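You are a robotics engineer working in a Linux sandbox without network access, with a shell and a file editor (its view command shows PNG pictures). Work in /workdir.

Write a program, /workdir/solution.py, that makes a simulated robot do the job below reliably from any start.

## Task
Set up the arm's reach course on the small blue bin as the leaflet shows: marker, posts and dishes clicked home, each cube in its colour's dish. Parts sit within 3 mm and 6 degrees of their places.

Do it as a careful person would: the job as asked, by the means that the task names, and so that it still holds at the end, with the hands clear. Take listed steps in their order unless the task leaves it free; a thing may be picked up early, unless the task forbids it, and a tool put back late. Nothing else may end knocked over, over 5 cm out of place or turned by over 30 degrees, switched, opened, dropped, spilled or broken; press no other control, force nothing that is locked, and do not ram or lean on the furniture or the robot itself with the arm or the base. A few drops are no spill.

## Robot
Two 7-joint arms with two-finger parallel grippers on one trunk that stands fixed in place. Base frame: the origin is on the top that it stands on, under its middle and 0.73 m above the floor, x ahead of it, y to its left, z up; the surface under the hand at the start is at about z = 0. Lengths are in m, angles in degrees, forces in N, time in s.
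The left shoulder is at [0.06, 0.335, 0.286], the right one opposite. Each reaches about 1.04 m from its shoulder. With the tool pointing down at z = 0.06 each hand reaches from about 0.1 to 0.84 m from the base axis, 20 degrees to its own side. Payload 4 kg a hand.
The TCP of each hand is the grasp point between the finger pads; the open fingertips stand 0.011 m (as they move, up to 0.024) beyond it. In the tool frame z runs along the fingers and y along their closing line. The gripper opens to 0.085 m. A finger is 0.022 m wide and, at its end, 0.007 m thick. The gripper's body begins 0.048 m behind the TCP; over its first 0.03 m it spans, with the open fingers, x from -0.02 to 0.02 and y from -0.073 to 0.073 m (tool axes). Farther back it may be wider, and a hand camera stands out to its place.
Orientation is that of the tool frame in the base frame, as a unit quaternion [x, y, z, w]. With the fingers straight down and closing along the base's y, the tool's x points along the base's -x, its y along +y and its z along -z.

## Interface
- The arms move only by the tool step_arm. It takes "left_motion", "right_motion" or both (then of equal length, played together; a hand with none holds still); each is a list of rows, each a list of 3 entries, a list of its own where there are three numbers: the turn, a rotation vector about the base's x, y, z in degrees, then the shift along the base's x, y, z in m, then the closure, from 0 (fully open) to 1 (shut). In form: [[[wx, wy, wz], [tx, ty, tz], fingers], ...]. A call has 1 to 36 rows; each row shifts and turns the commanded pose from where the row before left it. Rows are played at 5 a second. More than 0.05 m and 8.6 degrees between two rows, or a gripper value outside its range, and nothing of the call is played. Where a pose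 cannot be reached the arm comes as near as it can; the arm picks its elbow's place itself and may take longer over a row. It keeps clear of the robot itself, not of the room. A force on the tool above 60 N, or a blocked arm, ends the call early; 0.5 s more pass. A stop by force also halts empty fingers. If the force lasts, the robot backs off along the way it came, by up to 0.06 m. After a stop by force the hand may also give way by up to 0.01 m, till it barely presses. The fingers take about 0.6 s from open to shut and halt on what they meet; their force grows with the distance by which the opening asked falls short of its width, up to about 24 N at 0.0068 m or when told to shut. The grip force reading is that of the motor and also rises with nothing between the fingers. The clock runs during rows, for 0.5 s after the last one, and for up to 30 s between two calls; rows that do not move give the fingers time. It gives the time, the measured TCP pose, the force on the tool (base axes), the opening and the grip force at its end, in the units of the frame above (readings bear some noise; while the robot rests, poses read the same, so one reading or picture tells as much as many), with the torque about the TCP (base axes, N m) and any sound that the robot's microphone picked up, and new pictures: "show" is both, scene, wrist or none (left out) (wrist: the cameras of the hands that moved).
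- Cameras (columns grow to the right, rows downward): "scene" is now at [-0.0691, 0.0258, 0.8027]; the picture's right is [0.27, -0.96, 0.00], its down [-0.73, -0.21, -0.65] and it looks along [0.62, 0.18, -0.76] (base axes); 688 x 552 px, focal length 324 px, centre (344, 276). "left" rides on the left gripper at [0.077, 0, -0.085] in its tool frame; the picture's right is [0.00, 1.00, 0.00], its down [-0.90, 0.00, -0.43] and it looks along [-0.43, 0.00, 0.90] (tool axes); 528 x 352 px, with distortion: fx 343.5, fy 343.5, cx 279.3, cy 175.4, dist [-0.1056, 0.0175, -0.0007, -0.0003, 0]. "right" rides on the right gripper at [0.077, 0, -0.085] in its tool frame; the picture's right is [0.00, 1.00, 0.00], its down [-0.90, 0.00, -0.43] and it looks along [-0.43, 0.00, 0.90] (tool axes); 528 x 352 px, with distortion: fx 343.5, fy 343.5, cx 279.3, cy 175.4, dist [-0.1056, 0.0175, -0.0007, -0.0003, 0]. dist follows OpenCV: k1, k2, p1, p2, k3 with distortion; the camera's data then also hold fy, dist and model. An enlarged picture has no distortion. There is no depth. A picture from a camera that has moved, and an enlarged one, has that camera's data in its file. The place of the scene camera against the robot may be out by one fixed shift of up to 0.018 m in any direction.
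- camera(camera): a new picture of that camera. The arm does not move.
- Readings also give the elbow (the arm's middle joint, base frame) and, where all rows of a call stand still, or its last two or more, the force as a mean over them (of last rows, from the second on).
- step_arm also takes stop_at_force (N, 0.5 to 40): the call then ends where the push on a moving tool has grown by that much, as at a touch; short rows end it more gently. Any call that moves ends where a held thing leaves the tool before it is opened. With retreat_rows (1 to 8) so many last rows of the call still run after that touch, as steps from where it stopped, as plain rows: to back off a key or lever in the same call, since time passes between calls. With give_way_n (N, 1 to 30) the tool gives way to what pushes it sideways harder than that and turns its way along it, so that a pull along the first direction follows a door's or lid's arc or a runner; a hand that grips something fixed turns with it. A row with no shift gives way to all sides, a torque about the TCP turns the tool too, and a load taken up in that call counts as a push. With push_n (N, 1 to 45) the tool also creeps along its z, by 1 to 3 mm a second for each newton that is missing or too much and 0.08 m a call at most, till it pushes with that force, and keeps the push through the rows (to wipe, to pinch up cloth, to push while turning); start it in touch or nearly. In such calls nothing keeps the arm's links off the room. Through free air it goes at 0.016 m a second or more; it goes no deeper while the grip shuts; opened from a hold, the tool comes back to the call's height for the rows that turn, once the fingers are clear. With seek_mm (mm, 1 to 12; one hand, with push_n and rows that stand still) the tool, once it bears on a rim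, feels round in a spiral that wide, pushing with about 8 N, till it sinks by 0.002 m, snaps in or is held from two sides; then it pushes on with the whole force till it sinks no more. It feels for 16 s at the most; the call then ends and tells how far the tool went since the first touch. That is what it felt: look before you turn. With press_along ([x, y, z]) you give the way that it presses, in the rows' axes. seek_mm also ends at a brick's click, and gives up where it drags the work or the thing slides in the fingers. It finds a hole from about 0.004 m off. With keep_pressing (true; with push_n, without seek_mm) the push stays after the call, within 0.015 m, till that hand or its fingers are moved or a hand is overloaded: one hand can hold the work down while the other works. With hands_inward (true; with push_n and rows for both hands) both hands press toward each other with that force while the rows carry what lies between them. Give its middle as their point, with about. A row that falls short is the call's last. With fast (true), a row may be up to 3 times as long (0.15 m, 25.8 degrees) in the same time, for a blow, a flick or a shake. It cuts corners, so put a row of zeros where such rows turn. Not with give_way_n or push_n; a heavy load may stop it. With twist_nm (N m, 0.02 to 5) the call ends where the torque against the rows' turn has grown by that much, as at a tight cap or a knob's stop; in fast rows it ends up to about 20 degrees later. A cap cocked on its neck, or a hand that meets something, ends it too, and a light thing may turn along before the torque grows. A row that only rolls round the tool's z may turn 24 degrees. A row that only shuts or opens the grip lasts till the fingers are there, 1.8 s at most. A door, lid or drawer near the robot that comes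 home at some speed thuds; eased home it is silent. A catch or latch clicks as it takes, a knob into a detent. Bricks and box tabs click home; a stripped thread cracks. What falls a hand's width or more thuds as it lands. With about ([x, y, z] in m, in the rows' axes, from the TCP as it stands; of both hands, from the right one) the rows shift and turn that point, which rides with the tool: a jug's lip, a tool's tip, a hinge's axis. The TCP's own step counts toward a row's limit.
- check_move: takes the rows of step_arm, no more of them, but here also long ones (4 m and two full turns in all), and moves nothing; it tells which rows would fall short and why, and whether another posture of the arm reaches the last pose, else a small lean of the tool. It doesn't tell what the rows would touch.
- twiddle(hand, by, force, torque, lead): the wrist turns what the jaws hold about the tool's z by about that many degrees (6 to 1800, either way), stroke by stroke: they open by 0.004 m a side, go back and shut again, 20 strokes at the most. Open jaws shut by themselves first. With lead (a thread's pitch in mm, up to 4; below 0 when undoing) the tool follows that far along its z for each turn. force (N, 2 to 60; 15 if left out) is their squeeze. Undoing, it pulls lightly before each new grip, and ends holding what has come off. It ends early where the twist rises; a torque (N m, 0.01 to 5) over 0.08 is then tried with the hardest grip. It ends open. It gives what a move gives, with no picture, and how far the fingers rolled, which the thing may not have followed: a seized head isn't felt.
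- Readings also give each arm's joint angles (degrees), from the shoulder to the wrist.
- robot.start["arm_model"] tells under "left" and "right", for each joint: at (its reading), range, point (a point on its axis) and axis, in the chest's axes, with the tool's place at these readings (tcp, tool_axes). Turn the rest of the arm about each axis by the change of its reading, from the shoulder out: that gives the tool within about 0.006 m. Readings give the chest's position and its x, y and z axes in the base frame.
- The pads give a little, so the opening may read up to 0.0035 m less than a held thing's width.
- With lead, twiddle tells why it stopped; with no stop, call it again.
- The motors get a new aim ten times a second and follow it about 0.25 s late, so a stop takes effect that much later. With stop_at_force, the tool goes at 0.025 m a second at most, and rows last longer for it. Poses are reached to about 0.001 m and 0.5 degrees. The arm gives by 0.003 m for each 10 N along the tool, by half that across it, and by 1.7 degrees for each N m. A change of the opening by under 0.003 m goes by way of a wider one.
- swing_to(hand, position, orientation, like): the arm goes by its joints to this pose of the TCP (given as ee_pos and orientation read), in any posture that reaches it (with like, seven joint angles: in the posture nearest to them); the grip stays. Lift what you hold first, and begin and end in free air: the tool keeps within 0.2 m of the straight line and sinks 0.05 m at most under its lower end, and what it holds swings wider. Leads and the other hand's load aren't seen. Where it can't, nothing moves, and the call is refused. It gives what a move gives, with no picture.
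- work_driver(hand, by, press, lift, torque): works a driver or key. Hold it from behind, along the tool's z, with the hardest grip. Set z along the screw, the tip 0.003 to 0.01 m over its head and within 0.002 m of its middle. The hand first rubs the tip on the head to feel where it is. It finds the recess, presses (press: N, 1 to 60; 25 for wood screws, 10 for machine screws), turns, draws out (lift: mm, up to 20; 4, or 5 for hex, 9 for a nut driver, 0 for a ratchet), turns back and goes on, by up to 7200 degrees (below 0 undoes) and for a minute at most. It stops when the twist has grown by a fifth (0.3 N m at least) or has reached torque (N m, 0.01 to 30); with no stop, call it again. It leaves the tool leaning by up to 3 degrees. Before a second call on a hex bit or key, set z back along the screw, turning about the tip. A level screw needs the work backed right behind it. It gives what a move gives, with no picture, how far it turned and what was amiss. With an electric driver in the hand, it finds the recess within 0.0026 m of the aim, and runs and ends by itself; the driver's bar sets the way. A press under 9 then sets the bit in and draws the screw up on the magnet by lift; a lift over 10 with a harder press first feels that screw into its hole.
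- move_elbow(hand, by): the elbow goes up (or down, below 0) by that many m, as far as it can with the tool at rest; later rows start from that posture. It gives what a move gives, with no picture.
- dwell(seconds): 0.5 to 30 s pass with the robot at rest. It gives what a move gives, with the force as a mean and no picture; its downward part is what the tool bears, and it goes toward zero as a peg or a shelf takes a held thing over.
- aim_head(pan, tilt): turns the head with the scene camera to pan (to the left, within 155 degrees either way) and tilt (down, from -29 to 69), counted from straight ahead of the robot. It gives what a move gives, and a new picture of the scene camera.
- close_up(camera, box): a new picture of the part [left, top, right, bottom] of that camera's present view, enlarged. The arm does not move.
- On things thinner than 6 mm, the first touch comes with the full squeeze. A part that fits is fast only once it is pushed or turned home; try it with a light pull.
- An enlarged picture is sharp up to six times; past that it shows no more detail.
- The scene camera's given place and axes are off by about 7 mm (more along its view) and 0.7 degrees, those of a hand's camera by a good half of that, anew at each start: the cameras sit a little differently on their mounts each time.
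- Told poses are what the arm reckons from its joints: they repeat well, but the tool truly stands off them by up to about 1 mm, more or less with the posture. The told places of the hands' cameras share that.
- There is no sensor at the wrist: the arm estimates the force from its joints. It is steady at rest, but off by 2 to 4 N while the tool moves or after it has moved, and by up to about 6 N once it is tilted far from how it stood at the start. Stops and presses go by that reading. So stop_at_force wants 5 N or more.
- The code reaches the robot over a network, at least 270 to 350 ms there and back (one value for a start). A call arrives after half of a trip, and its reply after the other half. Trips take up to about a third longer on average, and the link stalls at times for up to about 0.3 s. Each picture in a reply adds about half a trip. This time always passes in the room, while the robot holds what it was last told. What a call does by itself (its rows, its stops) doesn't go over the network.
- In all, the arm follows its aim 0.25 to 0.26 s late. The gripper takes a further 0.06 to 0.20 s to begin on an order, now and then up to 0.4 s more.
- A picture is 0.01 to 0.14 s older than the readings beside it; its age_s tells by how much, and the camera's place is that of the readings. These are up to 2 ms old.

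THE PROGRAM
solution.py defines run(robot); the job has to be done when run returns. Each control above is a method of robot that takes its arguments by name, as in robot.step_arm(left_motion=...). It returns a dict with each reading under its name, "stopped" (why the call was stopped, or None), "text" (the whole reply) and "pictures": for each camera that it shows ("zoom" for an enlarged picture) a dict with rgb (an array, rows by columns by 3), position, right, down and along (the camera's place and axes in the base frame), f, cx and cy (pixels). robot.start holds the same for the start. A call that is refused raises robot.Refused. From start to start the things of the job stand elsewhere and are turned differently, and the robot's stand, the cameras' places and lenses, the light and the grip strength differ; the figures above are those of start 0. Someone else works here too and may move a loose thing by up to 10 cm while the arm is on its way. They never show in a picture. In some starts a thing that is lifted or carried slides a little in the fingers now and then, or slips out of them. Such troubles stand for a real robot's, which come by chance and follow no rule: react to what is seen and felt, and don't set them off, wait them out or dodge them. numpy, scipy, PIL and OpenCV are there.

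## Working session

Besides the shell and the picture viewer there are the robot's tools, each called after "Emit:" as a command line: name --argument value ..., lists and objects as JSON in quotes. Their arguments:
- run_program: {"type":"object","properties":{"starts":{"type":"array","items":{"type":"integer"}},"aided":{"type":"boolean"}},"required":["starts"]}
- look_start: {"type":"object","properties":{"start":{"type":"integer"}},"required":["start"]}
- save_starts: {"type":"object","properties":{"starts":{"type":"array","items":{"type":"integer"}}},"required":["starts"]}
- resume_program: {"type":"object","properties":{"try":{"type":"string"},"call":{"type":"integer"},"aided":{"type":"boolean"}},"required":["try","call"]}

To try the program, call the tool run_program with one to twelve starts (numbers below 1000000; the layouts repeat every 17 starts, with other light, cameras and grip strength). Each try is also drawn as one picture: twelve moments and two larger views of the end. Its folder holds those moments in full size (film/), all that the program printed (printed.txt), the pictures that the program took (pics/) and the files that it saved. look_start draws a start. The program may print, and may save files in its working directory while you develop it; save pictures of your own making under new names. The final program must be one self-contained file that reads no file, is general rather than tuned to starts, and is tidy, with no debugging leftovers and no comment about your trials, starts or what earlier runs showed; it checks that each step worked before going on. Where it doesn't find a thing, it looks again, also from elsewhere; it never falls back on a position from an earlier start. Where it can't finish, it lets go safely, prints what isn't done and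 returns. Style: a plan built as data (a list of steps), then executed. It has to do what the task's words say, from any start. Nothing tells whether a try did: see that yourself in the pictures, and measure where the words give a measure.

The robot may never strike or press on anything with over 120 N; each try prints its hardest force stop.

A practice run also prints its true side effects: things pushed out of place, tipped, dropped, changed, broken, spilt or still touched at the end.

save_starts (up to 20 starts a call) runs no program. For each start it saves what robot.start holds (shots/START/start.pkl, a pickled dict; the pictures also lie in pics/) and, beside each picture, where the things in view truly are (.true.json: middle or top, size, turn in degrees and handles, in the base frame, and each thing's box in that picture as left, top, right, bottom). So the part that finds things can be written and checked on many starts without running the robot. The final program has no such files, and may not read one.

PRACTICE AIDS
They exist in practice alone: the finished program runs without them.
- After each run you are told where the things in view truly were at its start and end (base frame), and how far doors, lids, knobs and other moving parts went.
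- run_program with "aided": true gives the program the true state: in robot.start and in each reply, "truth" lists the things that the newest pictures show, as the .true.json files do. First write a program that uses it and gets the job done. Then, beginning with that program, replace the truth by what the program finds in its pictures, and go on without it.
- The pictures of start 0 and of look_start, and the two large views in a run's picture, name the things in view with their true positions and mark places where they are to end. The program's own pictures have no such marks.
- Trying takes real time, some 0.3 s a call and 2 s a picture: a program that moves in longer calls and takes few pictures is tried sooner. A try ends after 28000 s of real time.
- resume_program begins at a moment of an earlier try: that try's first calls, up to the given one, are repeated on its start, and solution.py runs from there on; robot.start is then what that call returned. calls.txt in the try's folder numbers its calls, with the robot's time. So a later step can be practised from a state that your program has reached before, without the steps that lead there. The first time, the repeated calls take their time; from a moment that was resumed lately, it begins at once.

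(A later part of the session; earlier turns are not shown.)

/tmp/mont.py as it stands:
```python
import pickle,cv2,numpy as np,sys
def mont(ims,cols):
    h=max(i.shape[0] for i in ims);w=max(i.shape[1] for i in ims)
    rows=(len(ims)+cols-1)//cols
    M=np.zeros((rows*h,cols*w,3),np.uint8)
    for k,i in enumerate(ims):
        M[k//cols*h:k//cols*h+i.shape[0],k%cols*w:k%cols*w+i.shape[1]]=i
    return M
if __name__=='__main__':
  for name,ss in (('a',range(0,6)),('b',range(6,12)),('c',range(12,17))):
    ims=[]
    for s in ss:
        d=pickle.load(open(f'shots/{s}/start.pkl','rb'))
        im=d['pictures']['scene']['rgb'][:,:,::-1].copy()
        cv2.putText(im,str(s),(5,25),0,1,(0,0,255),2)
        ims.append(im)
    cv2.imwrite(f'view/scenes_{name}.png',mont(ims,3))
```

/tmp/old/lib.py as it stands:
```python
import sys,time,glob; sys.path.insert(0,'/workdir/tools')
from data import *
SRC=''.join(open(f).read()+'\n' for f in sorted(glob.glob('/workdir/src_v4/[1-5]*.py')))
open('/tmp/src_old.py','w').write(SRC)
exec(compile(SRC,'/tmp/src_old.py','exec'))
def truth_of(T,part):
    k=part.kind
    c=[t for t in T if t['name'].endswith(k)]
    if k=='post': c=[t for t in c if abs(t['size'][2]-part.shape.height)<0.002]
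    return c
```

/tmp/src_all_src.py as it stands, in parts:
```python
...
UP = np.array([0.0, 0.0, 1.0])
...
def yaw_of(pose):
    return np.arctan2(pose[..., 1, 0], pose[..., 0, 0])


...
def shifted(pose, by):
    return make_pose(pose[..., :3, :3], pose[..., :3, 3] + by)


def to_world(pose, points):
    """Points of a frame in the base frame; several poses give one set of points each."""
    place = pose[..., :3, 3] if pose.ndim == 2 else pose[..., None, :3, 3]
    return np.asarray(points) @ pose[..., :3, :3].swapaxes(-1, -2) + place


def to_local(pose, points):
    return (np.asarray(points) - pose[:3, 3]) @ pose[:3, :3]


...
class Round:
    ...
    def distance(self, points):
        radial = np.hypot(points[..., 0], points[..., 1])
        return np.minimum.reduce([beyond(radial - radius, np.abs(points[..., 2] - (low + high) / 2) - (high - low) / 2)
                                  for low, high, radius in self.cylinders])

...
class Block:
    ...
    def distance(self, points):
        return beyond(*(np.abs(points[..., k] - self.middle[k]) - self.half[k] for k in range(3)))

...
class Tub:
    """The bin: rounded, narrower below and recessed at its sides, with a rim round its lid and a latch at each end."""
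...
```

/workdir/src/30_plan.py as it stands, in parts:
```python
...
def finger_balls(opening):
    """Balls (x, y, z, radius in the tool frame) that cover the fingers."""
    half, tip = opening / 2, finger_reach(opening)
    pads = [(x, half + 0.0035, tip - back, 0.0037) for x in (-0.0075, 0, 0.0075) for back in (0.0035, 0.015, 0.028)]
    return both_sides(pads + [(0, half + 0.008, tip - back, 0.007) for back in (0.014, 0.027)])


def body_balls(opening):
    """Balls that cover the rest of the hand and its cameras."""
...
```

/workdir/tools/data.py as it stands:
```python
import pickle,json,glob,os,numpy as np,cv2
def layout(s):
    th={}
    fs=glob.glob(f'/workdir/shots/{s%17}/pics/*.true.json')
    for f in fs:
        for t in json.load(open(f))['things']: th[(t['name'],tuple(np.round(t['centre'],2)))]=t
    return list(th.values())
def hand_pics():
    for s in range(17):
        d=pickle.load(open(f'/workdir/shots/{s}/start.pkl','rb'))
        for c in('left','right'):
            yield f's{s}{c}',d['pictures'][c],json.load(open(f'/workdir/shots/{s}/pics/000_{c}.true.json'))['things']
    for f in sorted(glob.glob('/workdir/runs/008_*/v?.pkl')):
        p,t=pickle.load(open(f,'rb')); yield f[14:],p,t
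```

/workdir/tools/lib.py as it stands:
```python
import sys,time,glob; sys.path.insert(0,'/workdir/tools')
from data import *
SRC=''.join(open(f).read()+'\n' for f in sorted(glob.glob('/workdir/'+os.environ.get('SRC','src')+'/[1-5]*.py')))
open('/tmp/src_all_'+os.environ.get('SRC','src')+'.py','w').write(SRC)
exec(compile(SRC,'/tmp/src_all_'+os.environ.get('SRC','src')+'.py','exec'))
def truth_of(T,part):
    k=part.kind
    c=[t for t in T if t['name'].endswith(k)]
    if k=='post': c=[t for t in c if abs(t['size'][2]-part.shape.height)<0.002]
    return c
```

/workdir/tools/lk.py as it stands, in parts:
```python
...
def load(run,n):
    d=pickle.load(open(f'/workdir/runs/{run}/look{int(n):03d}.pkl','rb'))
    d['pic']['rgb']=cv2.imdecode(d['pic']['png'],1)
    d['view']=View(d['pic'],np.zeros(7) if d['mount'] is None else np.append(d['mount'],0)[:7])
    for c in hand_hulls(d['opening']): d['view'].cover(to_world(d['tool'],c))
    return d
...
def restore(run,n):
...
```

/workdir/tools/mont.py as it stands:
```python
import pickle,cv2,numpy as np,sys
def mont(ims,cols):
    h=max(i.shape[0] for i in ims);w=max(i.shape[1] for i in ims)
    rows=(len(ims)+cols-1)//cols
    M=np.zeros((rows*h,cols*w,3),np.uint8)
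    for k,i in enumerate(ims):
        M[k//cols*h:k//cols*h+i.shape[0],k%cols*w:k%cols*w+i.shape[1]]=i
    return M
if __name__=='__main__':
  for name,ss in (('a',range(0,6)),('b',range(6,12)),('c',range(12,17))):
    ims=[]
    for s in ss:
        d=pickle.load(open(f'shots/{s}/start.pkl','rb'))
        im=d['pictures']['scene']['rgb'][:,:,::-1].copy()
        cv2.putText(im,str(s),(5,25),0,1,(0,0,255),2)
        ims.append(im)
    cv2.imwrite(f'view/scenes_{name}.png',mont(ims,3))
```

```bash
cd /workdir; F='plate True\|plate False\|  look\|noted\|aim ok\|closed 0.0149\|confirm?\|pushed'; grep -v "$F" runs/023_start16/log.txt | cut -c1-230 | tail -n +8
```

```text
  84.4  move pink post left lean0 cost0.5 spare16  cpu23
 104.5    closed 0.0148 42.9 [-0.4, 0.9, 0.7]
 104.5 !! RESULT pink post 0 True 20
 104.5 == toss #31 cpu24
 114.9    LOST pink post score0.94
 114.9 !! TOSSED pink post [-0.141 -0.104 -0.103]
 114.9 == take pink post #36 cpu24
 122.1   confirm: pink post s0.76 at[0.509, 0.14, 0.057] err[0.1, 0.0, -1.6] tilt159.5/24
 122.1  move pink post left lean139 cost4.7 spare12 SIDE [ 0.38 -0.01  0.05] tilt 160->160 propped cpu59
 167.7    closed 0.0148 43.4 [1.7, -0.7, 1.6]
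 214.2   confirm: pink post s0.81 at[0.365, 0.029, 0.008] err[-0.5, 1.2, -0.5] tilt90.0/90
 214.2  move pink post left lean70 cost3.1 spare16 SIDE [0.35 0.02 0.06] tilt 90->0 cpu64
 229.4    closed 0.0148 42.8 [1.9, 0.3, 1.1]
 253.6   confirm: pink post s0.92 at[0.371, 0.029, 0.046] err[-0.5, 0.5, 0.0] tilt0.0/0
 253.6  move pink post left lean10 cost0.4 spare16  cpu66
 266.9    closed 0.0148 42.9 [1.4, 0.9, 1.9]
 266.9 !! RESULT pink post 1 True 152
 266.9 == toss #88 cpu67
 279.0    LOST pink post score0.96
 279.0 !! TOSSED pink post [-0.136 -0.096 -0.103]
 279.0 == take pink post #93 cpu68
 285.3   confirm: pink post s0.90 at[0.532, 0.136, 0.008] err[-0.6, 1.2, 0.5] tilt90.0/90
 285.3  move pink post left lean-114 cost10.1 spare22 SIDE [0.36 0.   0.03] tilt 90->90 cpu71
 309.5    closed 0.0 33.0 [-0.6, 0.4, 8.5]
 309.5    LOST pink post score0.90
 309.5 !! SETBACK the fingers missed the pink post
 322.6  move pink post left lean94 cost5.3 spare12 SIDE [0.36 0.02 0.03] tilt 90->90 cpu80
 343.5    #117 step_arm {'stop_at_force': 8} stopped in row 5 (left hand): the force on the tool changed by as much as was asked; the c heard None [] F [0.5, 0.8, -1.9] w 0.0266
 343.5 !! SETBACK the hand was stopped on its way
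 349.6  move pink post left lean-111 cost5.3 spare22 SIDE [0.39 0.01 0.03] tilt 90->90 cpu84
 373.7    closed 0.0148 42.7 [0.1, 4.2, 2.5]
 378.2    LOST pink post score0.92
 378.2 !! SETBACK the pink post slipped out of the fingers
 421.4   confirm: pink post s0.78 at[0.409, -0.007, 0.008] err[-0.9, 1.6, -0.5] tilt90.0/90
 421.4  move pink post left lean70 cost2.8 spare16 SIDE [ 0.33 -0.1   0.06] tilt 90->0 cpu93
 436.5    closed 0.0148 42.4 [2.8, -0.3, -1.0]
 465.8   confirm: pink post s0.93 at[0.306, -0.113, 0.046] err[1.1, -0.1, 0.0] tilt0.0/0
 465.8  move pink post left lean10 cost0.5 spare16  cpu95
 479.1    closed 0.0148 43.0 [0.9, -0.7, 1.0]
 479.1 !! RESULT pink post 2 True 200
 479.1 == toss #170 cpu96
 490.8    LOST pink post score0.93
 490.8 !! TOSSED pink post [-0.176 -0.065 -0.103]
 490.8 == take pink post #175 cpu96
 499.2   confirm: pink post s0.90 at[0.526, 0.135, 0.008] err[-0.8, 1.2, -0.5] tilt90.0/90
 499.2  move pink post left lean-100 cost9.3 spare9 SIDE [ 0.41 -0.04  0.03] tilt 90->90 cpu99
 513.0    #186 step_arm {'stop_at_force': 8} stopped in row 2 (left hand): the force on the tool changed by as much as was asked; the c heard None [] F [-1.4, 1.1, -0.4] w 0.0245
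 513.0 !! SETBACK the hand was stopped on its way
 519.4  move pink post left lean-100 cost13.1 spare16 SIDE [ 0.37 -0.04  0.03] tilt 90->90 cpu102
 536.0    closed 0.0133 42.3 [2.0, 1.5, -0.6]
 546.3    LOST pink post score0.90
 546.3 !! SETBACK the pink post slipped out of the fingers
 560.8   confirm: pink post s0.84 at[0.372, -0.047, 0.008] err[0.1, 0.4, -0.5] tilt90.0/90
 560.8  move pink post left lean60 cost3.5 spare16 SIDE [0.36 0.02 0.07] tilt 90->0 cpu107
 577.7    LOST pink post score0.84
 577.7    aim REPLAN s0.90 at[0.272, -0.054, 0.008] err[-0.0, 1.5, -0.5] tilt90.0/90 moved [-100.5, -7.7, 0.0]
 580.9  move pink post left lean60 cost3.0 spare16 SIDE [ 0.31 -0.04  0.07] tilt 90->0 cpu109
 593.6    closed 0.0148 43.1 [1.5, -0.3, -0.3]
 595.8    LOST pink post score0.90
 595.8 !! SETBACK the pink post slipped out of the fingers
 607.4  move pink post left lean70 cost2.7 spare16 SIDE [ 0.31 -0.13  0.06] tilt 90->0 cpu113
 622.8    closed 0.0148 42.7 [1.7, -0.7, -0.5]
 652.3   confirm: pink post s0.92 at[0.294, -0.137, 0.046] err[0.6, 0.7, 0.0] tilt0.0/0
 652.3  move pink post left lean10 cost0.5 spare16  cpu115
 665.3    closed 0.0148 42.7 [-1.8, -1.1, -0.9]
 665.3 !! RESULT pink post 3 True 174
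 665.3 == toss #255 cpu116
 677.0    LOST pink post score0.92
 677.0 !! TOSSED pink post [-0.186 -0.093 -0.103]
 677.0 == take pink post #260 cpu116
 679.4  move pink post left lean-90 cost7.9 spare16 SIDE [ 0.38 -0.04  0.03] tilt 90->90 cpu119
 691.6    #266 step_arm {'stop_at_force': 8} stopped in row 5 (left hand): the force on the tool changed by as much as was asked; the c heard None [] F [-0.3, 0.5, -0.4] w 0.0313
 691.6 !! SETBACK the hand was stopped on its way
 697.6  move pink post left lean-90 cost11.4 spare16 SIDE [ 0.4  -0.02  0.03] tilt 90->90 cpu122
 713.1    #277 step_arm {'stop_at_force': 8} stopped in row 2 (left hand): the force on the tool changed by as much as was asked; the c heard None [] F [-1.9, -0.8, -0.4] w 0.0313
 713.1 !! SETBACK the hand was stopped on its way
 718.9  move pink post left lean-90 cost15.1 spare16 SIDE [ 0.4  -0.02  0.03] tilt 90->90 cpu125
 734.5    closed 0.0133 42.4 [0.0, 0.7, 1.5]
 752.1   confirm: pink post s0.79 at[0.402, -0.029, 0.008] err[-0.2, 0.5, -0.5] tilt90.0/90
 752.1  move pink post left lean60 cost3.5 spare16 SIDE [ 0.38 -0.04  0.07] tilt 90->0 cpu128
 773.8    closed 0.0148 42.5 [2.6, -0.3, -0.6]
 799.1   confirm: pink post s0.93 at[0.403, -0.025, 0.046] err[-0.1, 0.7, 0.0] tilt0.0/0
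 799.1  move pink post left lean10 cost0.5 spare16  cpu131
 812.5    closed 0.0148 42.6 [1.1, 0.9, 1.9]
 812.5 !! RESULT pink post 4 True 136
 812.5 == seat #321 cpu132
 832.2 == take orange post #330 cpu132
 832.2  move orange post left lean10 cost0.5 spare16  cpu133
 845.2    closed 0.0148 42.6 [-1.0, 1.6, -0.3]
 845.2 !! RESULT orange post 0 True 13
 845.2 == toss #338 cpu134
 855.9    LOST orange post score0.89
 855.9 !! TOSSED orange post [-0.162  0.004 -0.103]
 855.9 == take orange post #343 cpu134
 862.5   confirm: orange post s0.73 at[0.439, 0.203, 0.039] err[-1.1, 0.4, 0.0] tilt0.0/0
 862.5  move orange post left lean10 cost0.8 spare16  cpu136
 878.2    closed 0.0148 42.7 [1.5, -1.6, 0.0]
 878.2 !! RESULT orange post 1 True 22
 878.2 == toss #355 cpu138
 888.7    LOST orange post score0.74
 888.7 !! TOSSED orange post [-0.157  0.048 -0.103]
 888.7 == take orange post #360 cpu138
 895.7   confirm: orange post s0.83 at[0.435, 0.213, 0.008] err[-0.4, -0.1, -0.5] tilt90.0/90
 895.7  move orange post left lean-44 cost9.4 spare70 SIDE [0.33 0.07 0.03] tilt 90->90 cpu142
 926.4    closed 0.0 33.0 [0.6, -1.1, 22.3]
 926.4    LOST orange post score0.83
 926.4 !! SETBACK the fingers missed the orange post
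 940.9   confirm: orange post s0.79 at[0.449, 0.227, 0.008] err[0.1, 0.2, -0.5] tilt90.0/90
 940.9  move orange post left lean54 cost8.3 spare22 SIDE [0.3  0.13 0.03] tilt 90->90 cpu151
 963.5    closed 0.013 42.7 [-3.3, -1.2, 1.9]
 964.8    LOST orange post score0.87
 964.8 !! SETBACK the orange post slipped out of the fingers
 983.3   confirm: orange post s0.81 at[0.446, 0.238, 0.008] err[-1.4, 1.4, -0.5] tilt90.0/90
 983.3  move orange post left lean67 cost5.1 spare12 SIDE [0.29 0.15 0.03] tilt 90->90 cpu157
1005.9    closed 0.0151 43.0 [-0.1, 1.4, 1.6]
1024.9   confirm: orange post s0.78 at[0.284, 0.159, 0.008] err[-0.2, 0.1, 0.5] tilt90.0/90
1024.9  move orange post left lean70 cost3.0 spare16 SIDE [0.23 0.07 0.05] tilt 90->0 cpu159
1034.7    aim REPLAN s0.84 at[0.285, 0.158, 0.008] err[1.0, -1.0, 0.5] tilt90.0/90 moved [-0.0, 0.4, -0.0]
1037.7  move orange post right lean70 cost5.1 spare16 SIDE [0.3  0.15 0.05] tilt 90->0 cpu161
1075.8 calibrated right [1.1, -0.5, -1.2] [-0.61 -0.21 -0.18] sag 0.4 plate [0.5504 0.3257 0.133 ] 49.37
1089.4    aim REPLAN s0.84 at[0.285, 0.159, 0.008] err[0.8, 0.3, 0.5] tilt90.0/90 moved [0.7, -0.4, 0.0]
1089.4  move orange post right lean70 cost3.3 spare16 SIDE [0.29 0.12 0.05] tilt 90->0 cpu163
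1109.6    closed 0.0148 43.0 [0.1, 2.0, -1.9]
1142.5   confirm: orange post s0.84 at[0.267, 0.136, 0.039] err[0.2, 0.6, 0.0] tilt0.0/0
1142.5  move orange post right lean20 cost0.8 spare16  cpu165
1155.5    closed 0.0148 43.2 [0.8, -0.1, -2.4]
1155.5 !! RESULT orange post 2 True 267
1155.5 == seat #462 cpu167
1179.4 == take green post #471 cpu167
1179.4  move green post right lean40 cost1.8 spare16  cpu168
1189.2    LOST green post score0.97
1189.2    aim REPLAN s0.89 at[0.506, 0.07, 0.038] err[-0.1, 0.6, 0.0] tilt0.0/0 moved [23.1, -25.5, 0.0]
1189.2  move green post right lean40 cost1.3 spare16  cpu170
1204.4    closed 0.0148 42.9 [-1.5, 0.5, -1.8]
1204.4 !! RESULT green post 0 True 25
1204.4 == toss #483 cpu173
1214.6    LOST green post score0.89
1214.6 !! TOSSED green post [-0.191 -0.12  -0.103]
1214.6 == take green post #488 cpu173
1217.1  move green post left lean-110 cost7.1 spare16 SIDE [ 0.4  -0.03  0.03] tilt 90->90 cpu176
1240.7    aim REPLAN s0.85 at[0.546, 0.137, 0.008] err[1.5, 1.8, -0.5] tilt90.0/90 moved [0.7, -0.5, -0.0]
1243.6  move green post left lean60 cost2.7 spare16 SIDE [ 0.34 -0.02  0.04] tilt 90->0 cpu178
1247.4    aim REPLAN s0.85 at[0.545, 0.135, 0.008] err[0.2, 0.4, -0.5] tilt90.0/90 moved [-0.2, 0.2, 0.0]
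1247.4  move green post left lean-110 cost5.4 spare16 SIDE [ 0.4  -0.03  0.03] tilt 90->90 cpu180
1257.1    aim REPLAN s0.85 at[0.546, 0.137, 0.008] err[1.5, 1.8, -0.5] tilt90.0/90 moved [0.7, -0.2, -0.0]
1260.0  move green post left lean60 cost2.6 spare16 SIDE [ 0.34 -0.02  0.04] tilt 90->0 cpu182
1263.8    aim REPLAN s0.85 at[0.545, 0.136, 0.008] err[0.3, 1.0, -0.5] tilt90.0/90 moved [-0.1, 0.8, 0.0]
1263.8  move green post left lean-110 cost5.4 spare16 SIDE [ 0.4  -0.03  0.03] tilt 90->90 cpu184
1277.7    closed 0.0148 42.7 [-1.6, 0.4, 2.5]
1297.0   confirm: green post s0.72 at[0.406, -0.025, 0.008] err[-0.7, 0.9, 0.5] tilt90.0/90
1297.0  move green post left lean60 cost3.1 spare16 SIDE [ 0.39 -0.04  0.04] tilt 90->0 cpu186
1314.3    closed 0.0148 42.8 [-0.3, 0.0, -1.5]
1338.1   confirm: green post s0.83 at[0.408, -0.025, 0.032] err[0.1, 0.6, 0.0] tilt0.0/0
1338.1  move green post left lean10 cost0.4 spare16  cpu189
1351.6    closed 0.0148 43.1 [0.0, 0.9, 0.7]
1351.6 !! RESULT green post 1 True 137
1351.6 == seat #550 cpu190
```

```bash
cd /workdir; awk '/plate (True|False)/ {gsub(/[\[\],]/," "); if (($5*$5+$6*$6)>2) print $0; next} /SETBACK|stopped|closed| move |RESULT/ {print substr($0,1,110)}' runs/023_start16/log.txt | sed -n 8,75p; sed -n '184,188p;264,268p;275,278p' runs/023_start16/calls.txt | cut -c1-250
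```

```text
 229.4    closed 0.0148 42.8 [1.9, 0.3, 1.1]
 253.6  move pink post left lean10 cost0.4 spare16  cpu66
 266.9    closed 0.0148 42.9 [1.4, 0.9, 1.9]
 266.9 !! RESULT pink post 1 True 152
 285.3  move pink post left lean-114 cost10.1 spare22 SIDE [0.36 0.   0.03] tilt 90->90 cpu71
 309.5    closed 0.0 33.0 [-0.6, 0.4, 8.5]
 309.5 !! SETBACK the fingers missed the pink post
 322.6  move pink post left lean94 cost5.3 spare12 SIDE [0.36 0.02 0.03] tilt 90->90 cpu80
 343.5    #117 step_arm {'stop_at_force': 8} stopped in row 5 (left hand): the force on the tool changed by as
 343.5 !! SETBACK the hand was stopped on its way
 349.6  move pink post left lean-111 cost5.3 spare22 SIDE [0.39 0.01 0.03] tilt 90->90 cpu84
 373.7    closed 0.0148 42.7 [0.1, 4.2, 2.5]
 378.2 !! SETBACK the pink post slipped out of the fingers
 421.4  move pink post left lean70 cost2.8 spare16 SIDE [ 0.33 -0.1   0.06] tilt 90->0 cpu93
 436.5    closed 0.0148 42.4 [2.8, -0.3, -1.0]
 465.8  move pink post left lean10 cost0.5 spare16  cpu95
 479.1    closed 0.0148 43.0 [0.9, -0.7, 1.0]
 479.1 !! RESULT pink post 2 True 200
 499.2  move pink post left lean-100 cost9.3 spare9 SIDE [ 0.41 -0.04  0.03] tilt 90->90 cpu99
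 513.0    #186 step_arm {'stop_at_force': 8} stopped in row 2 (left hand): the force on the tool changed by as
 513.0 !! SETBACK the hand was stopped on its way
 519.4  move pink post left lean-100 cost13.1 spare16 SIDE [ 0.37 -0.04  0.03] tilt 90->90 cpu102
 536.0    closed 0.0133 42.3 [2.0, 1.5, -0.6]
 546.3 !! SETBACK the pink post slipped out of the fingers
 560.8  move pink post left lean60 cost3.5 spare16 SIDE [0.36 0.02 0.07] tilt 90->0 cpu107
 580.9  move pink post left lean60 cost3.0 spare16 SIDE [ 0.31 -0.04  0.07] tilt 90->0 cpu109
 593.6    closed 0.0148 43.1 [1.5, -0.3, -0.3]
 595.8 !! SETBACK the pink post slipped out of the fingers
 607.4  move pink post left lean70 cost2.7 spare16 SIDE [ 0.31 -0.13  0.06] tilt 90->0 cpu113
 622.8    closed 0.0148 42.7 [1.7, -0.7, -0.5]
 652.3  move pink post left lean10 cost0.5 spare16  cpu115
 665.3    closed 0.0148 42.7 [-1.8, -1.1, -0.9]
 665.3 !! RESULT pink post 3 True 174
 679.4  move pink post left lean-90 cost7.9 spare16 SIDE [ 0.38 -0.04  0.03] tilt 90->90 cpu119
 691.6    #266 step_arm {'stop_at_force': 8} stopped in row 5 (left hand): the force on the tool changed by as
 691.6 !! SETBACK the hand was stopped on its way
 697.6  move pink post left lean-90 cost11.4 spare16 SIDE [ 0.4  -0.02  0.03] tilt 90->90 cpu122
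 713.1    #277 step_arm {'stop_at_force': 8} stopped in row 2 (left hand): the force on the tool changed by as
 713.1 !! SETBACK the hand was stopped on its way
 718.9  move pink post left lean-90 cost15.1 spare16 SIDE [ 0.4  -0.02  0.03] tilt 90->90 cpu125
 734.5    closed 0.0133 42.4 [0.0, 0.7, 1.5]
 752.1  move pink post left lean60 cost3.5 spare16 SIDE [ 0.38 -0.04  0.07] tilt 90->0 cpu128
 773.8    closed 0.0148 42.5 [2.6, -0.3, -0.6]
 799.1  move pink post left lean10 cost0.5 spare16  cpu131
 812.5    closed 0.0148 42.6 [1.1, 0.9, 1.9]
 812.5 !! RESULT pink post 4 True 136
 832.2  move orange post left lean10 cost0.5 spare16  cpu133
 845.2    closed 0.0148 42.6 [-1.0, 1.6, -0.3]
 845.2 !! RESULT orange post 0 True 13
 862.5  move orange post left lean10 cost0.8 spare16  cpu136
 878.2    closed 0.0148 42.7 [1.5, -1.6, 0.0]
 878.2 !! RESULT orange post 1 True 22
 895.7  move orange post left lean-44 cost9.4 spare70 SIDE [0.33 0.07 0.03] tilt 90->90 cpu142
 926.4    closed 0.0 33.0 [0.6, -1.1, 22.3]
 926.4 !! SETBACK the fingers missed the orange post
 940.9  move orange post left lean54 cost8.3 spare22 SIDE [0.3  0.13 0.03] tilt 90->90 cpu151
 963.5    closed 0.013 42.7 [-3.3, -1.2, 1.9]
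 964.8 !! SETBACK the orange post slipped out of the fingers
 983.3  move orange post left lean67 cost5.1 spare12 SIDE [0.29 0.15 0.03] tilt 90->90 cpu157
1005.9    closed 0.0151 43.0 [-0.1, 1.4, 1.6]
1024.9  move orange post left lean70 cost3.0 spare16 SIDE [0.23 0.07 0.05] tilt 90->0 cpu159
1037.7  move orange post right lean70 cost5.1 spare16 SIDE [0.3  0.15 0.05] tilt 90->0 cpu161
1089.4  move orange post right lean70 cost3.3 spare16 SIDE [0.29 0.12 0.05] tilt 90->0 cpu163
1109.6    closed 0.0148 43.0 [0.1, 2.0, -1.9]
1142.5  move orange post right lean20 cost0.8 spare16  cpu165
1155.5    closed 0.0148 43.2 [0.8, -0.1, -2.4]
1155.5 !! RESULT orange post 2 True 267
1179.4  move green post right lean40 cost1.8 spare16  cpu168
184 510.4 s step_arm
185 510.8 s camera
186 513.0 s step_arm
187 514.2 s step_arm
188 516.6 s step_arm
264 686.4 s swing_to
265 686.8 s camera
266 691.6 s step_arm
267 692.9 s step_arm
268 695.0 s step_arm
275 710.4 s step_arm
276 710.6 s camera
277 713.1 s step_arm
278 714.3 s step_arm
```

```bash
cd /workdir; grep -n "plate True\|plate False\|calibrated" runs/023_start16/log.txt | awk '{s=$0; gsub(/[\[\],]/," "); if ($3=="calibrated" || $4=="False" || ($6*$6+$7*$7)>1) print s}' | cut -c1-120; cat > /tmp/t3.py <<'EOF'
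import sys; sys.path.insert(0,'/workdir/tools')
from lib import *
for f in sorted(glob.glob('/workdir/runs/023_start16/look*.pkl')):
    d=pickle.load(open(f,'rb'))
    if d['plate'] is None: continue
    T=[t for t in d['truth'] if t['name'] in('peg plate',)]
    cur=(d['plate'][:2,3]*1000).round().tolist(), round(np.degrees(yaw_of(d['plate'])))
    tr=[(np.round(np.array(t['centre'][:2])*1000).tolist(),t['yaw']) for t in T]
    if tr and tr!=globals().get('last'): print(f[-11:],d['call'],cur,tr); last=tr
EOF
python3 /tmp/t3.py
```

```text
10:  63.2 calibrated left [-1.0, -1.7, -3.4] [0.43 0.22 0.34] sag 1.4 plate [0.5182 0.3011 0.133 ] 44.66
34: 158.7    plate True 3 [3.4, 1.2, 0.0] -0.40 z0.1330
37: 163.6    plate False 0 [0.0, 0.0, 0.0] 0.00 z0.1330
47: 220.7    plate False 0 [0.0, 0.0, 0.0] 0.00 z0.1330
50: 225.4    plate False 0 [0.0, 0.0, 0.0] 0.00 z0.1330
58: 258.1    plate False 0 [0.0, 0.0, 0.0] 0.00 z0.1330
61: 262.9    plate False 0 [0.0, 0.0, 0.0] 0.00 z0.1330
77: 298.6    plate False 0 [0.0, 0.0, 0.0] 0.00 z0.1330
80: 303.5    plate False 0 [0.0, 0.0, 0.0] 0.00 z0.1330
90: 338.5    plate False 0 [0.0, 0.0, 0.0] 0.00 z0.1330
98: 364.8    plate False 0 [0.0, 0.0, 0.0] 0.00 z0.1330
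101: 369.6    plate False 0 [0.0, 0.0, 0.0] 0.00 z0.1330
116: 427.5    plate False 0 [0.0, 0.0, 0.0] 0.00 z0.1330
119: 432.4    plate False 0 [0.0, 0.0, 0.0] 0.00 z0.1330
127: 470.4    plate False 0 [0.0, 0.0, 0.0] 0.00 z0.1330
130: 475.0    plate False 0 [0.0, 0.0, 0.0] 0.00 z0.1330
146: 505.2    plate False 0 [0.0, 0.0, 0.0] 0.00 z0.1330
149: 510.4    plate False 0 [0.0, 0.0, 0.0] 0.00 z0.1330
157: 526.7    plate False 0 [0.0, 0.0, 0.0] 0.00 z0.1330
160: 531.7    plate False 0 [0.0, 0.0, 0.0] 0.00 z0.1330
173: 573.0    plate False 0 [0.0, 0.0, 0.0] 0.00 z0.1330
176: 577.7    plate False 0 [0.0, 0.0, 0.0] 0.00 z0.1330
181: 584.6    plate False 0 [0.0, 0.0, 0.0] 0.00 z0.1330
184: 589.4    plate False 0 [0.0, 0.0, 0.0] 0.00 z0.1330
194: 613.8    plate False 0 [0.0, 0.0, 0.0] 0.00 z0.1330
197: 618.5    plate False 0 [0.0, 0.0, 0.0] 0.00 z0.1330
205: 656.8    plate False 0 [0.0, 0.0, 0.0] 0.00 z0.1330
208: 661.4    plate False 0 [0.0, 0.0, 0.0] 0.00 z0.1330
221: 686.4    plate False 0 [0.0, 0.0, 0.0] 0.00 z0.1330
229: 705.5    plate False 0 [0.0, 0.0, 0.0] 0.00 z0.1330
232: 710.4    plate False 0 [0.0, 0.0, 0.0] 0.00 z0.1330
240: 725.3    plate False 0 [0.0, 0.0, 0.0] 0.00 z0.1330
243: 730.2    plate False 0 [0.0, 0.0, 0.0] 0.00 z0.1330
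251: 764.8    plate False 0 [0.0, 0.0, 0.0] 0.00 z0.1330
254: 769.5    plate False 0 [0.0, 0.0, 0.0] 0.00 z0.1330
262: 803.8    plate False 0 [0.0, 0.0, 0.0] 0.00 z0.1330
265: 808.4    plate False 0 [0.0, 0.0, 0.0] 0.00 z0.1330
297: 868.7    plate False 0 [0.0, 0.0, 0.0] 0.00 z0.1330
300: 873.8    plate False 0 [0.0, 0.0, 0.0] 0.00 z0.1330
316: 914.8    plate False 0 [0.0, 0.0, 0.0] 0.00 z0.1330
319: 919.6    plate False 0 [0.0, 0.0, 0.0] 0.00 z0.1330
332: 954.8    plate False 0 [0.0, 0.0, 0.0] 0.00 z0.1330
335: 959.5    plate False 0 [0.0, 0.0, 0.0] 0.00 z0.1330
348: 997.3    plate False 0 [0.0, 0.0, 0.0] 0.00 z0.1330
369:1075.8 calibrated right [1.1, -0.5, -1.2] [-0.61 -0.21 -0.18] sag 0.4 plate [0.5504 0.3257 0.133 ] 49.37
479:1357.6    plate True 7 [-2.6, 1.2, 0.0] -0.39 z0.1330
look001.pkl 8 ([494.0, 287.0], 46) [([522.0, 298.0], 45.0)]
look015.pkl 58 ([522.0, 302.0], 44) [([547.0, 318.0], 47.0)]
look028.pkl 110 ([522.0, 302.0], 44) [([547.0, 319.0], 47.0)]
look031.pkl 121 ([544.0, 321.0], 47) [([548.0, 319.0], 48.0)]
look048.pkl 185 ([545.0, 322.0], 47) [([548.0, 320.0], 48.0)]
look049.pkl 190 ([545.0, 322.0], 47) [([550.0, 321.0], 48.0)]
look069.pkl 270 ([546.0, 324.0], 48) [([551.0, 322.0], 49.0)]
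look072.pkl 281 ([547.0, 325.0], 49) [([551.0, 323.0], 49.0)]
look075.pkl 296 ([548.0, 326.0], 49) [([551.0, 323.0], 50.0)]
look101.pkl 394 ([548.0, 326.0], 49) [([552.0, 323.0], 50.0)]
look106.pkl 414 ([548.0, 326.0], 49) [([552.0, 324.0], 50.0)]
look122.pkl 475 ([550.0, 326.0], 49) [([552.0, 324.0], 49.0)]
```

```bash
cd /workdir; sed -n 22,50p runs/023_start16/log.txt | cut -c1-200; sed -n 36,60p runs/023_start16/calls.txt | tr '\n' ';'; cat tools/lk.py
```

```text
 104.5    noted [0.62, 0.62] [0.8, -0.2, -0.0] true-est(part axes)[-0.7, -0.8, 0.0] tilt0.0/0
 104.5 !! RESULT pink post 0 True 20
 104.5 == toss #31 cpu24
 114.9    LOST pink post score0.94
 114.9 !! TOSSED pink post [-0.141 -0.104 -0.103]
 114.9 == take pink post #36 cpu24
 117.2   look011 #38
 117.2   confirm? pink post s0.64 at[0.508, 0.139, 0.043] err[-1.5, -0.8, -16.2] tilt161.1/24
 122.1   look012 #40
 122.1   confirm: pink post s0.76 at[0.509, 0.14, 0.057] err[0.1, 0.0, -1.6] tilt159.5/24
 122.1  move pink post left lean139 cost4.7 spare12 SIDE [ 0.38 -0.01  0.05] tilt 160->160 propped cpu59
 158.7   look013 #44
 158.7    plate True 3 [3.4, 1.2, 0.0] -0.40 z0.1330
 158.7    aim ok s0.78 at[0.51, 0.14, 0.06] err[0.6, 0.3, 0.5] tilt159.6/24 moved [0.6, 0.3, 2.1]
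 163.6   look014 #46
 163.6    plate False 0 [0.0, 0.0, 0.0] 0.00 z0.1330
 163.6    aim ok s0.82 at[0.51, 0.14, 0.061] err[0.8, -0.5, 2.4] tilt157.9/24 moved [0.2, -0.8, 1.9]
 167.7    closed 0.0148 43.4 [1.7, -0.7, 1.6]
 186.2   confirm? pink post s0.30 at[0.389, 0.005, 0.044] err[24.5, -23.0, 36.5] tilt159.5/90
 190.3   look015 #58
 208.2   look016 #62
 214.2   look017 #64
 214.2   confirm: pink post s0.81 at[0.365, 0.029, 0.008] err[-0.5, 1.2, -0.5] tilt90.0/90
 214.2  move pink post left lean70 cost3.1 spare16 SIDE [0.35 0.02 0.06] tilt 90->0 cpu64
 220.7   look018 #67
 220.7    plate False 0 [0.0, 0.0, 0.0] 0.00 z0.1330
 220.7    aim ok s0.81 at[0.364, 0.03, 0.008] err[-1.0, 1.8, -0.5] tilt90.0/90 moved [-0.5, 0.6, 0.0]
 225.4   look019 #69
 225.4    plate False 0 [0.0, 0.0, 0.0] 0.00 z0.1330
36 114.9 s step_arm;37 117.2 s swing_to;38 117.6 s camera;39 122.1 s swing_to;40 122.4 s camera;41 154.0 s step_arm;42 157.4 s swing_to;43 158.7 s swing_to;44 159.0 s camera;45 163.6 s step_arm;46 163.9 s camera;47 166.3 s step_arm;48 167.7 s step_arm;49 170.2 s step_arm;50 172.0 s swing_to;51 176.6 s step_arm;52 181.5 s step_arm;53 182.6 s step_arm;54 183.8 s step_arm;55 186.2 s step_arm;56 188.3 s swing_to;57 190.3 s swing_to;58 190.6 s camera;59 197.1 s swing_to;60 202.6 s swing_to;"""show look pickles: lk.py out cols zoom run n n n ..."""
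import sys; sys.path.insert(0,'/workdir/tools')
from lib import *
from mont import mont
def load(run,n):
    d=pickle.load(open(f'/workdir/runs/{run}/look{int(n):03d}.pkl','rb'))
    d['pic']['rgb']=cv2.imdecode(d['pic']['png'],1)
    d['view']=View(d['pic'],np.zeros(7) if d['mount'] is None else np.append(d['mount'],0)[:7])
    for c in hand_hulls(d['opening']): d['view'].cover(to_world(d['tool'],c))
    return d
if __name__=='__main__':
    out,cols,zoom,run=sys.argv[1],int(sys.argv[2]),float(sys.argv[3]),sys.argv[4]
    ims=[]
    for n in sys.argv[5:]:
        if '_' in n: run=n; continue
        d=load(run,n); im=d['pic']['rgb'][...,::-1].copy()
        if zoom>1:
            h,w=im.shape[:2]; cw,ch=int(w/zoom),int(h/zoom); x0=279-cw//2; y0=min(h-ch,max(0,235-ch//2))
            im=cv2.resize(im[y0:y0+ch,x0:x0+cw],(w,h),interpolation=cv2.INTER_CUBIC)
        cv2.putText(im,f'{run[-7:]} {n}',(3,14),0,0.5,(0,0,255),1); ims.append(im)
    cv2.imwrite(out,mont(ims,cols))
class _R: Refused=KeyError
def restore(run,n):
    d=load(run,n); s=int(run.split('start')[1])%17
    r=_R(); r.start=pickle.load(open(f'/workdir/shots/{s}/start.pkl','rb'))
    J=Job(r); W=J.world; H=J.hands; W.stay_high=False; W.plate=d['plate']; W.leaflet=d['leaflet']
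    for q in (W.holder,*W.parts.values()):
        q.pose,q.score,q.home=d['parts'][q.name]; q.seated=q.home or q.name in d.get('seated',())
        q.propped=q.name in d.get('propped',()); q.last_place=d.get('strayed',{}).get(q.name)
        if q.pose is not None and q.score>SURE: W.table_spots.append(q.middle)
    for a in H.arms: H.state={**H.state,a.side+'_joint angles':np.degrees(a.inverse((d['tool'] if a.side==d['side'] else a.parking)[None])[0][0])}
    a=[a for a in H.arms if a.side==d['side']][0]; a.mount=np.zeros(7) if d['mount'] is None else np.append(d['mount'],0)[:7]; a.calibrated=True
    H.state.update({a.side+'_ee_pos':d['tool'][:3,3]+a.mount[6]*UP,a.side+'_orientation':Rotation.from_matrix(d['tool'][:3,:3]).as_quat(),a.side+'_grip_width':d['opening']})
    H.select(a)
    if d['held']: H.held,H.grip=W.parts[d['held']],d['grip']
    return J,d
```

```bash
cd /workdir; OMP_NUM_THREADS=1 python3 tools/lk.py view/a.png 3 1 023_start16 11 12 13 14 15 16; cat > /tmp/t4.py <<'EOF'
import sys; sys.path.insert(0,'/workdir/tools')
from lk import *
for n in (11,12,13,14,15):
    d=load('023_start16',n)
    print(n,[(t['name'],np.round(t['centre'],3).tolist(),t['yaw'],t['tilt']) for t in d['truth'] if t['name'] in('peg plate','post holder','small bin') or (t['name']=='target post' and t['size'][2]>0.09)])
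    print('   tool in plate',np.round(np.linalg.inv(d['plate'])@d['tool'],3)[:3].tolist())
p=d['parts']
d=load('023_start16',14); print(np.round(np.linalg.inv(d['plate'])@d['parts']['pink post'][0],3))
EOF
python3 /tmp/t4.py
```

```text
11 [('target post', [0.509, 0.14, 0.059], 30.0, 24), ('peg plate', [0.522, 0.298, 0.125], 45.0, 0), ('small bin', [0.52, 0.301, 0.063], 45.0, 0), ('post holder', [0.45, 0.141, 0.009], 39.0, 0)]
   tool in plate [[-0.915, -0.264, -0.306, -0.105], [-0.249, 0.965, -0.087, -0.077], [0.319, -0.003, -0.948, 0.172]]
12 [('target post', [0.509, 0.14, 0.059], 30.0, 24), ('post holder', [0.45, 0.141, 0.009], 39.0, 0), ('peg plate', [0.522, 0.298, 0.125], 45.0, 0), ('small bin', [0.52, 0.301, 0.063], 45.0, 0)]
   tool in plate [[-0.883, 0.468, 0.027, -0.119], [0.466, 0.87, 0.158, -0.13], [0.05, 0.152, -0.987, 0.03]]
13 [('target post', [0.509, 0.14, 0.059], 30.0, 24), ('post holder', [0.45, 0.141, 0.009], 39.0, 0), ('peg plate', [0.522, 0.298, 0.125], 45.0, 0), ('small bin', [0.52, 0.301, 0.063], 45.0, 0)]
   tool in plate [[-0.941, -0.061, 0.333, -0.157], [0.031, 0.964, 0.264, -0.133], [-0.337, 0.258, -0.905, 0.027]]
14 [('target post', [0.509, 0.14, 0.059], 30.0, 24), ('post holder', [0.45, 0.141, 0.009], 39.0, 0), ('peg plate', [0.522, 0.298, 0.125], 45.0, 0), ('small bin', [0.52, 0.301, 0.063], 45.0, 0)]
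   tool in plate [[-0.938, -0.07, 0.341, -0.133], [0.031, 0.958, 0.284, -0.113], [-0.346, 0.277, -0.896, -0.039]]
15 [('target post', [0.365, 0.028, 0.008], 134.0, 90), ('post holder', [0.45, 0.141, 0.009], 39.0, 0), ('peg plate', [0.547, 0.318, 0.125], 47.0, 0), ('small bin', [0.537, 0.312, 0.063], 48.0, 0)]
   tool in plate [[-0.912, -0.27, -0.309, -0.259], [-0.256, 0.963, -0.084, -0.108], [0.32, 0.002, -0.947, 0.025]]
[[ 0.742 -0.577 -0.341 -0.106]
 [-0.591 -0.803  0.074 -0.111]
 [-0.317  0.146 -0.937 -0.03 ]
 [ 0.     0.     0.     1.   ]]
```

View /workdir/view/a.png

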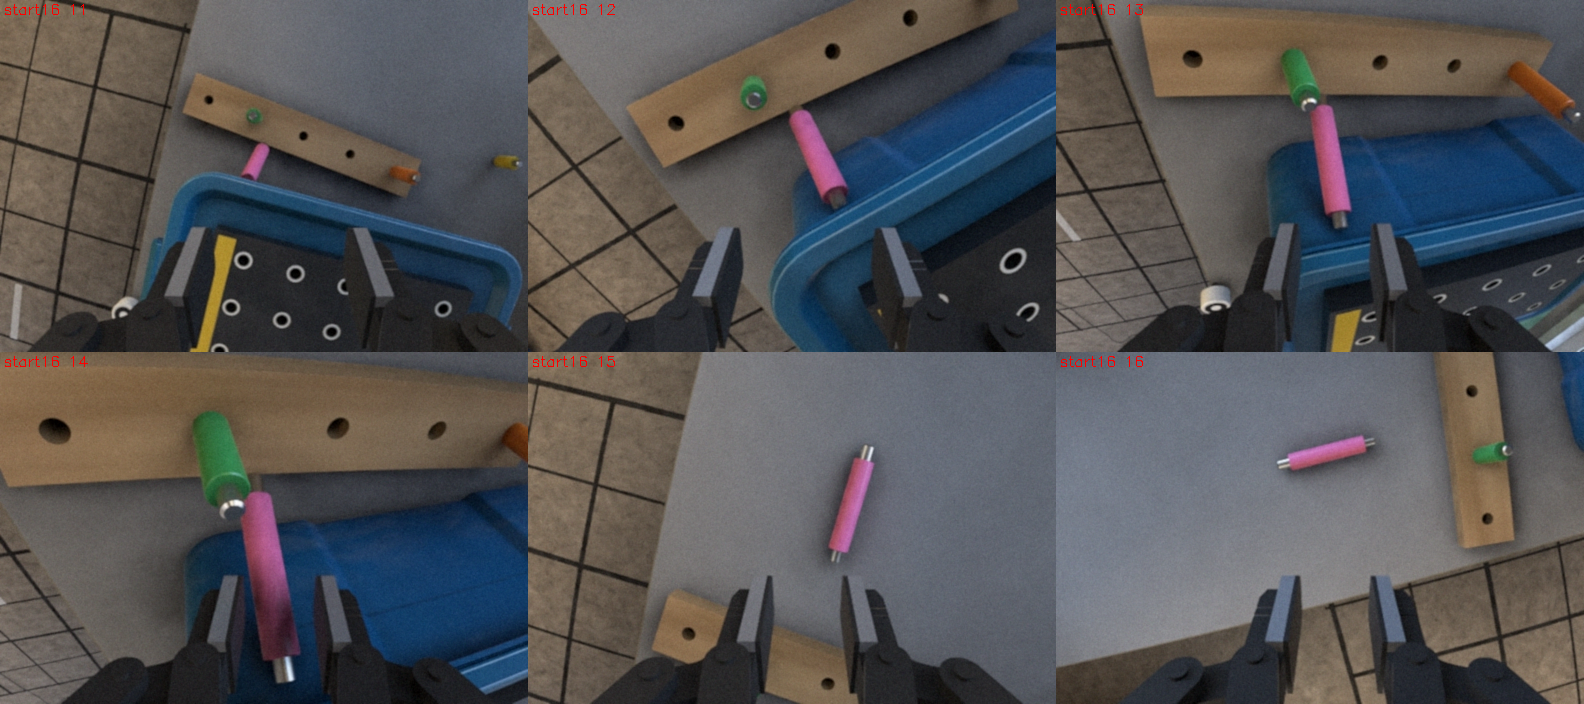

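```bash
cd /workdir; cat > /tmp/t5.py <<'EOF'
import sys; sys.path.insert(0,'/workdir/tools')
from lk import *
run='023_start16'
L={}
for f in sorted(glob.glob(f'/workdir/runs/{run}/look*.pkl')):
    d=pickle.load(open(f,'rb')); L[d['call']]=int(f[-7:-4])
for call,kind in ((116,'in'),(185,'down'),(265,'in'),(276,'down'),(288,'down')):
    c=max(k for k in L if k<=call); J,d=restore(run,L[c]); W=J.world
    T=[t for t in d['truth'] if t['name']=='peg plate']
    hand=np.concatenate([finger_balls(d['opening']),body_balls(d['opening'])])
    print('call',c,'look',L[c],'tool in plate',np.round(np.linalg.inv(W.plate)@d['tool'],3)[:3].tolist(),'open',d['opening'])
    for s in (0,0.5,1):
        tool=shifted(d['tool'],s*(0.075*d['tool'][:3,2] if kind=='in' else -0.025*UP))
        foot=shifted(W.plate,-UP*W.plate[2,3])
        g=Tub.distance(to_local(foot,to_world(tool,hand[:,:3])))-hand[:,3]; k=np.argsort(g)[:3]
        print('   ',s,[(hand[i].round(3).tolist(),round(g[i]*1000,1),to_local(foot,to_world(tool,hand[i,:3])).round(3).tolist()) for i in k[:2]])
EOF
python3 /tmp/t5.py; ls runs/023_start16/film | head -20
```

```text
call 116 look 30 tool in plate [[0.59, -0.761, 0.271, -0.175], [-0.805, -0.58, 0.123, -0.114], [0.063, -0.291, -0.955, -0.006]] open 0.0266
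    0 [([0.008, -0.017, 0.021, 0.004], np.float64(37.1), [-0.152, -0.108, 0.112]), ([0.0, -0.021, 0.01, 0.007], np.float64(37.6), [-0.156, -0.1, 0.123])]
    0.5 [([0.0, -0.037, -0.026, 0.012], np.float64(20.0), [-0.143, -0.091, 0.126]), ([0.0, -0.045, -0.044, 0.013], np.float64(23.3), [-0.142, -0.089, 0.146])]
    1 [([0.0, -0.052, -0.062, 0.013], np.float64(6.9), [-0.131, -0.082, 0.13]), ([0.0, -0.045, -0.044, 0.013], np.float64(8.3), [-0.132, -0.084, 0.11])]
call 185 look 48 tool in plate [[-0.456, 0.833, 0.312, -0.156], [0.873, 0.487, -0.024, -0.114], [-0.171, 0.261, -0.95, -0.076]] open 0.0245
    0 [([0.0, 0.052, -0.062, 0.013], np.float64(7.6), [-0.132, -0.087, 0.129]), ([0.0, 0.044, -0.044, 0.013], np.float64(9.1), [-0.133, -0.092, 0.11])]
    0.5 [([0.0, 0.06, -0.08, 0.014], np.float64(7.5), [-0.131, -0.083, 0.136]), ([0.0, 0.052, -0.062, 0.013], np.float64(7.5), [-0.132, -0.087, 0.117])]
    1 [([0.0, 0.06, -0.08, 0.014], np.float64(5.9), [-0.131, -0.083, 0.123]), ([0.0, 0.052, -0.062, 0.013], np.float64(7.5), [-0.132, -0.087, 0.104])]
call 265 look 68 tool in plate [[-0.635, 0.747, 0.198, -0.172], [0.773, 0.613, 0.165, -0.144], [0.001, 0.258, -0.966, -0.006]] open 0.0313
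    0 [([-0.008, 0.019, 0.021, 0.004], np.float64(34.5), [-0.149, -0.134, 0.112]), ([0.0, 0.024, 0.01, 0.007], np.float64(34.6), [-0.153, -0.127, 0.124])]
    0.5 [([0.0, 0.04, -0.026, 0.012], np.float64(17.3), [-0.14, -0.117, 0.126]), ([0.0, 0.046, -0.044, 0.013], np.float64(20.3), [-0.139, -0.116, 0.146])]
    1 [([0.0, 0.053, -0.062, 0.013], np.float64(5.6), [-0.13, -0.109, 0.128]), ([0.0, 0.046, -0.044, 0.013], np.float64(7.7), [-0.131, -0.11, 0.109])]
call 276 look 71 tool in plate [[-0.634, 0.747, 0.2, -0.16], [0.773, 0.613, 0.162, -0.131], [-0.002, 0.258, -0.966, -0.077]] open 0.0313
    0 [([0.0, 0.053, -0.062, 0.013], np.float64(8.5), [-0.133, -0.108, 0.13]), ([0.0, 0.046, -0.044, 0.013], np.float64(10.6), [-0.134, -0.109, 0.111])]
    0.5 [([0.0, 0.06, -0.08, 0.014], np.float64(8.1), [-0.131, -0.107, 0.137]), ([0.0, 0.053, -0.062, 0.013], np.float64(8.4), [-0.133, -0.108, 0.118])]
    1 [([0.0, 0.06, -0.08, 0.014], np.float64(6.3), [-0.131, -0.107, 0.124]), ([0.0, 0.053, -0.062, 0.013], np.float64(8.4), [-0.133, -0.108, 0.105])]
call 286 look 74 tool in plate [[-0.626, 0.754, 0.199, -0.161], [0.78, 0.605, 0.164, -0.13], [0.003, 0.258, -0.966, -0.077]] open 0.0313
    0 [([0.0, 0.053, -0.062, 0.013], np.float64(9.4), [-0.134, -0.107, 0.129]), ([0.0, 0.046, -0.044, 0.013], np.float64(11.5), [-0.135, -0.109, 0.11])]
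    0.5 [([0.0, 0.06, -0.08, 0.014], np.float64(8.6), [-0.132, -0.106, 0.136]), ([0.0, 0.053, -0.062, 0.013], np.float64(9.3), [-0.134, -0.107, 0.117])]
    1 [([0.0, 0.06, -0.08, 0.014], np.float64(7.2), [-0.132, -0.106, 0.124]), ([0.0, 0.053, -0.062, 0.013], np.float64(9.3), [-0.134, -0.107, 0.104])]
00_0s.png
01_35s.png
02_68s.png
03_164s.png
04_237s.png
05_334s.png
06_475s.png
07_661s.png
08_859s.png
09_1061s.png
10_1241s.png
11_1385s.png
```

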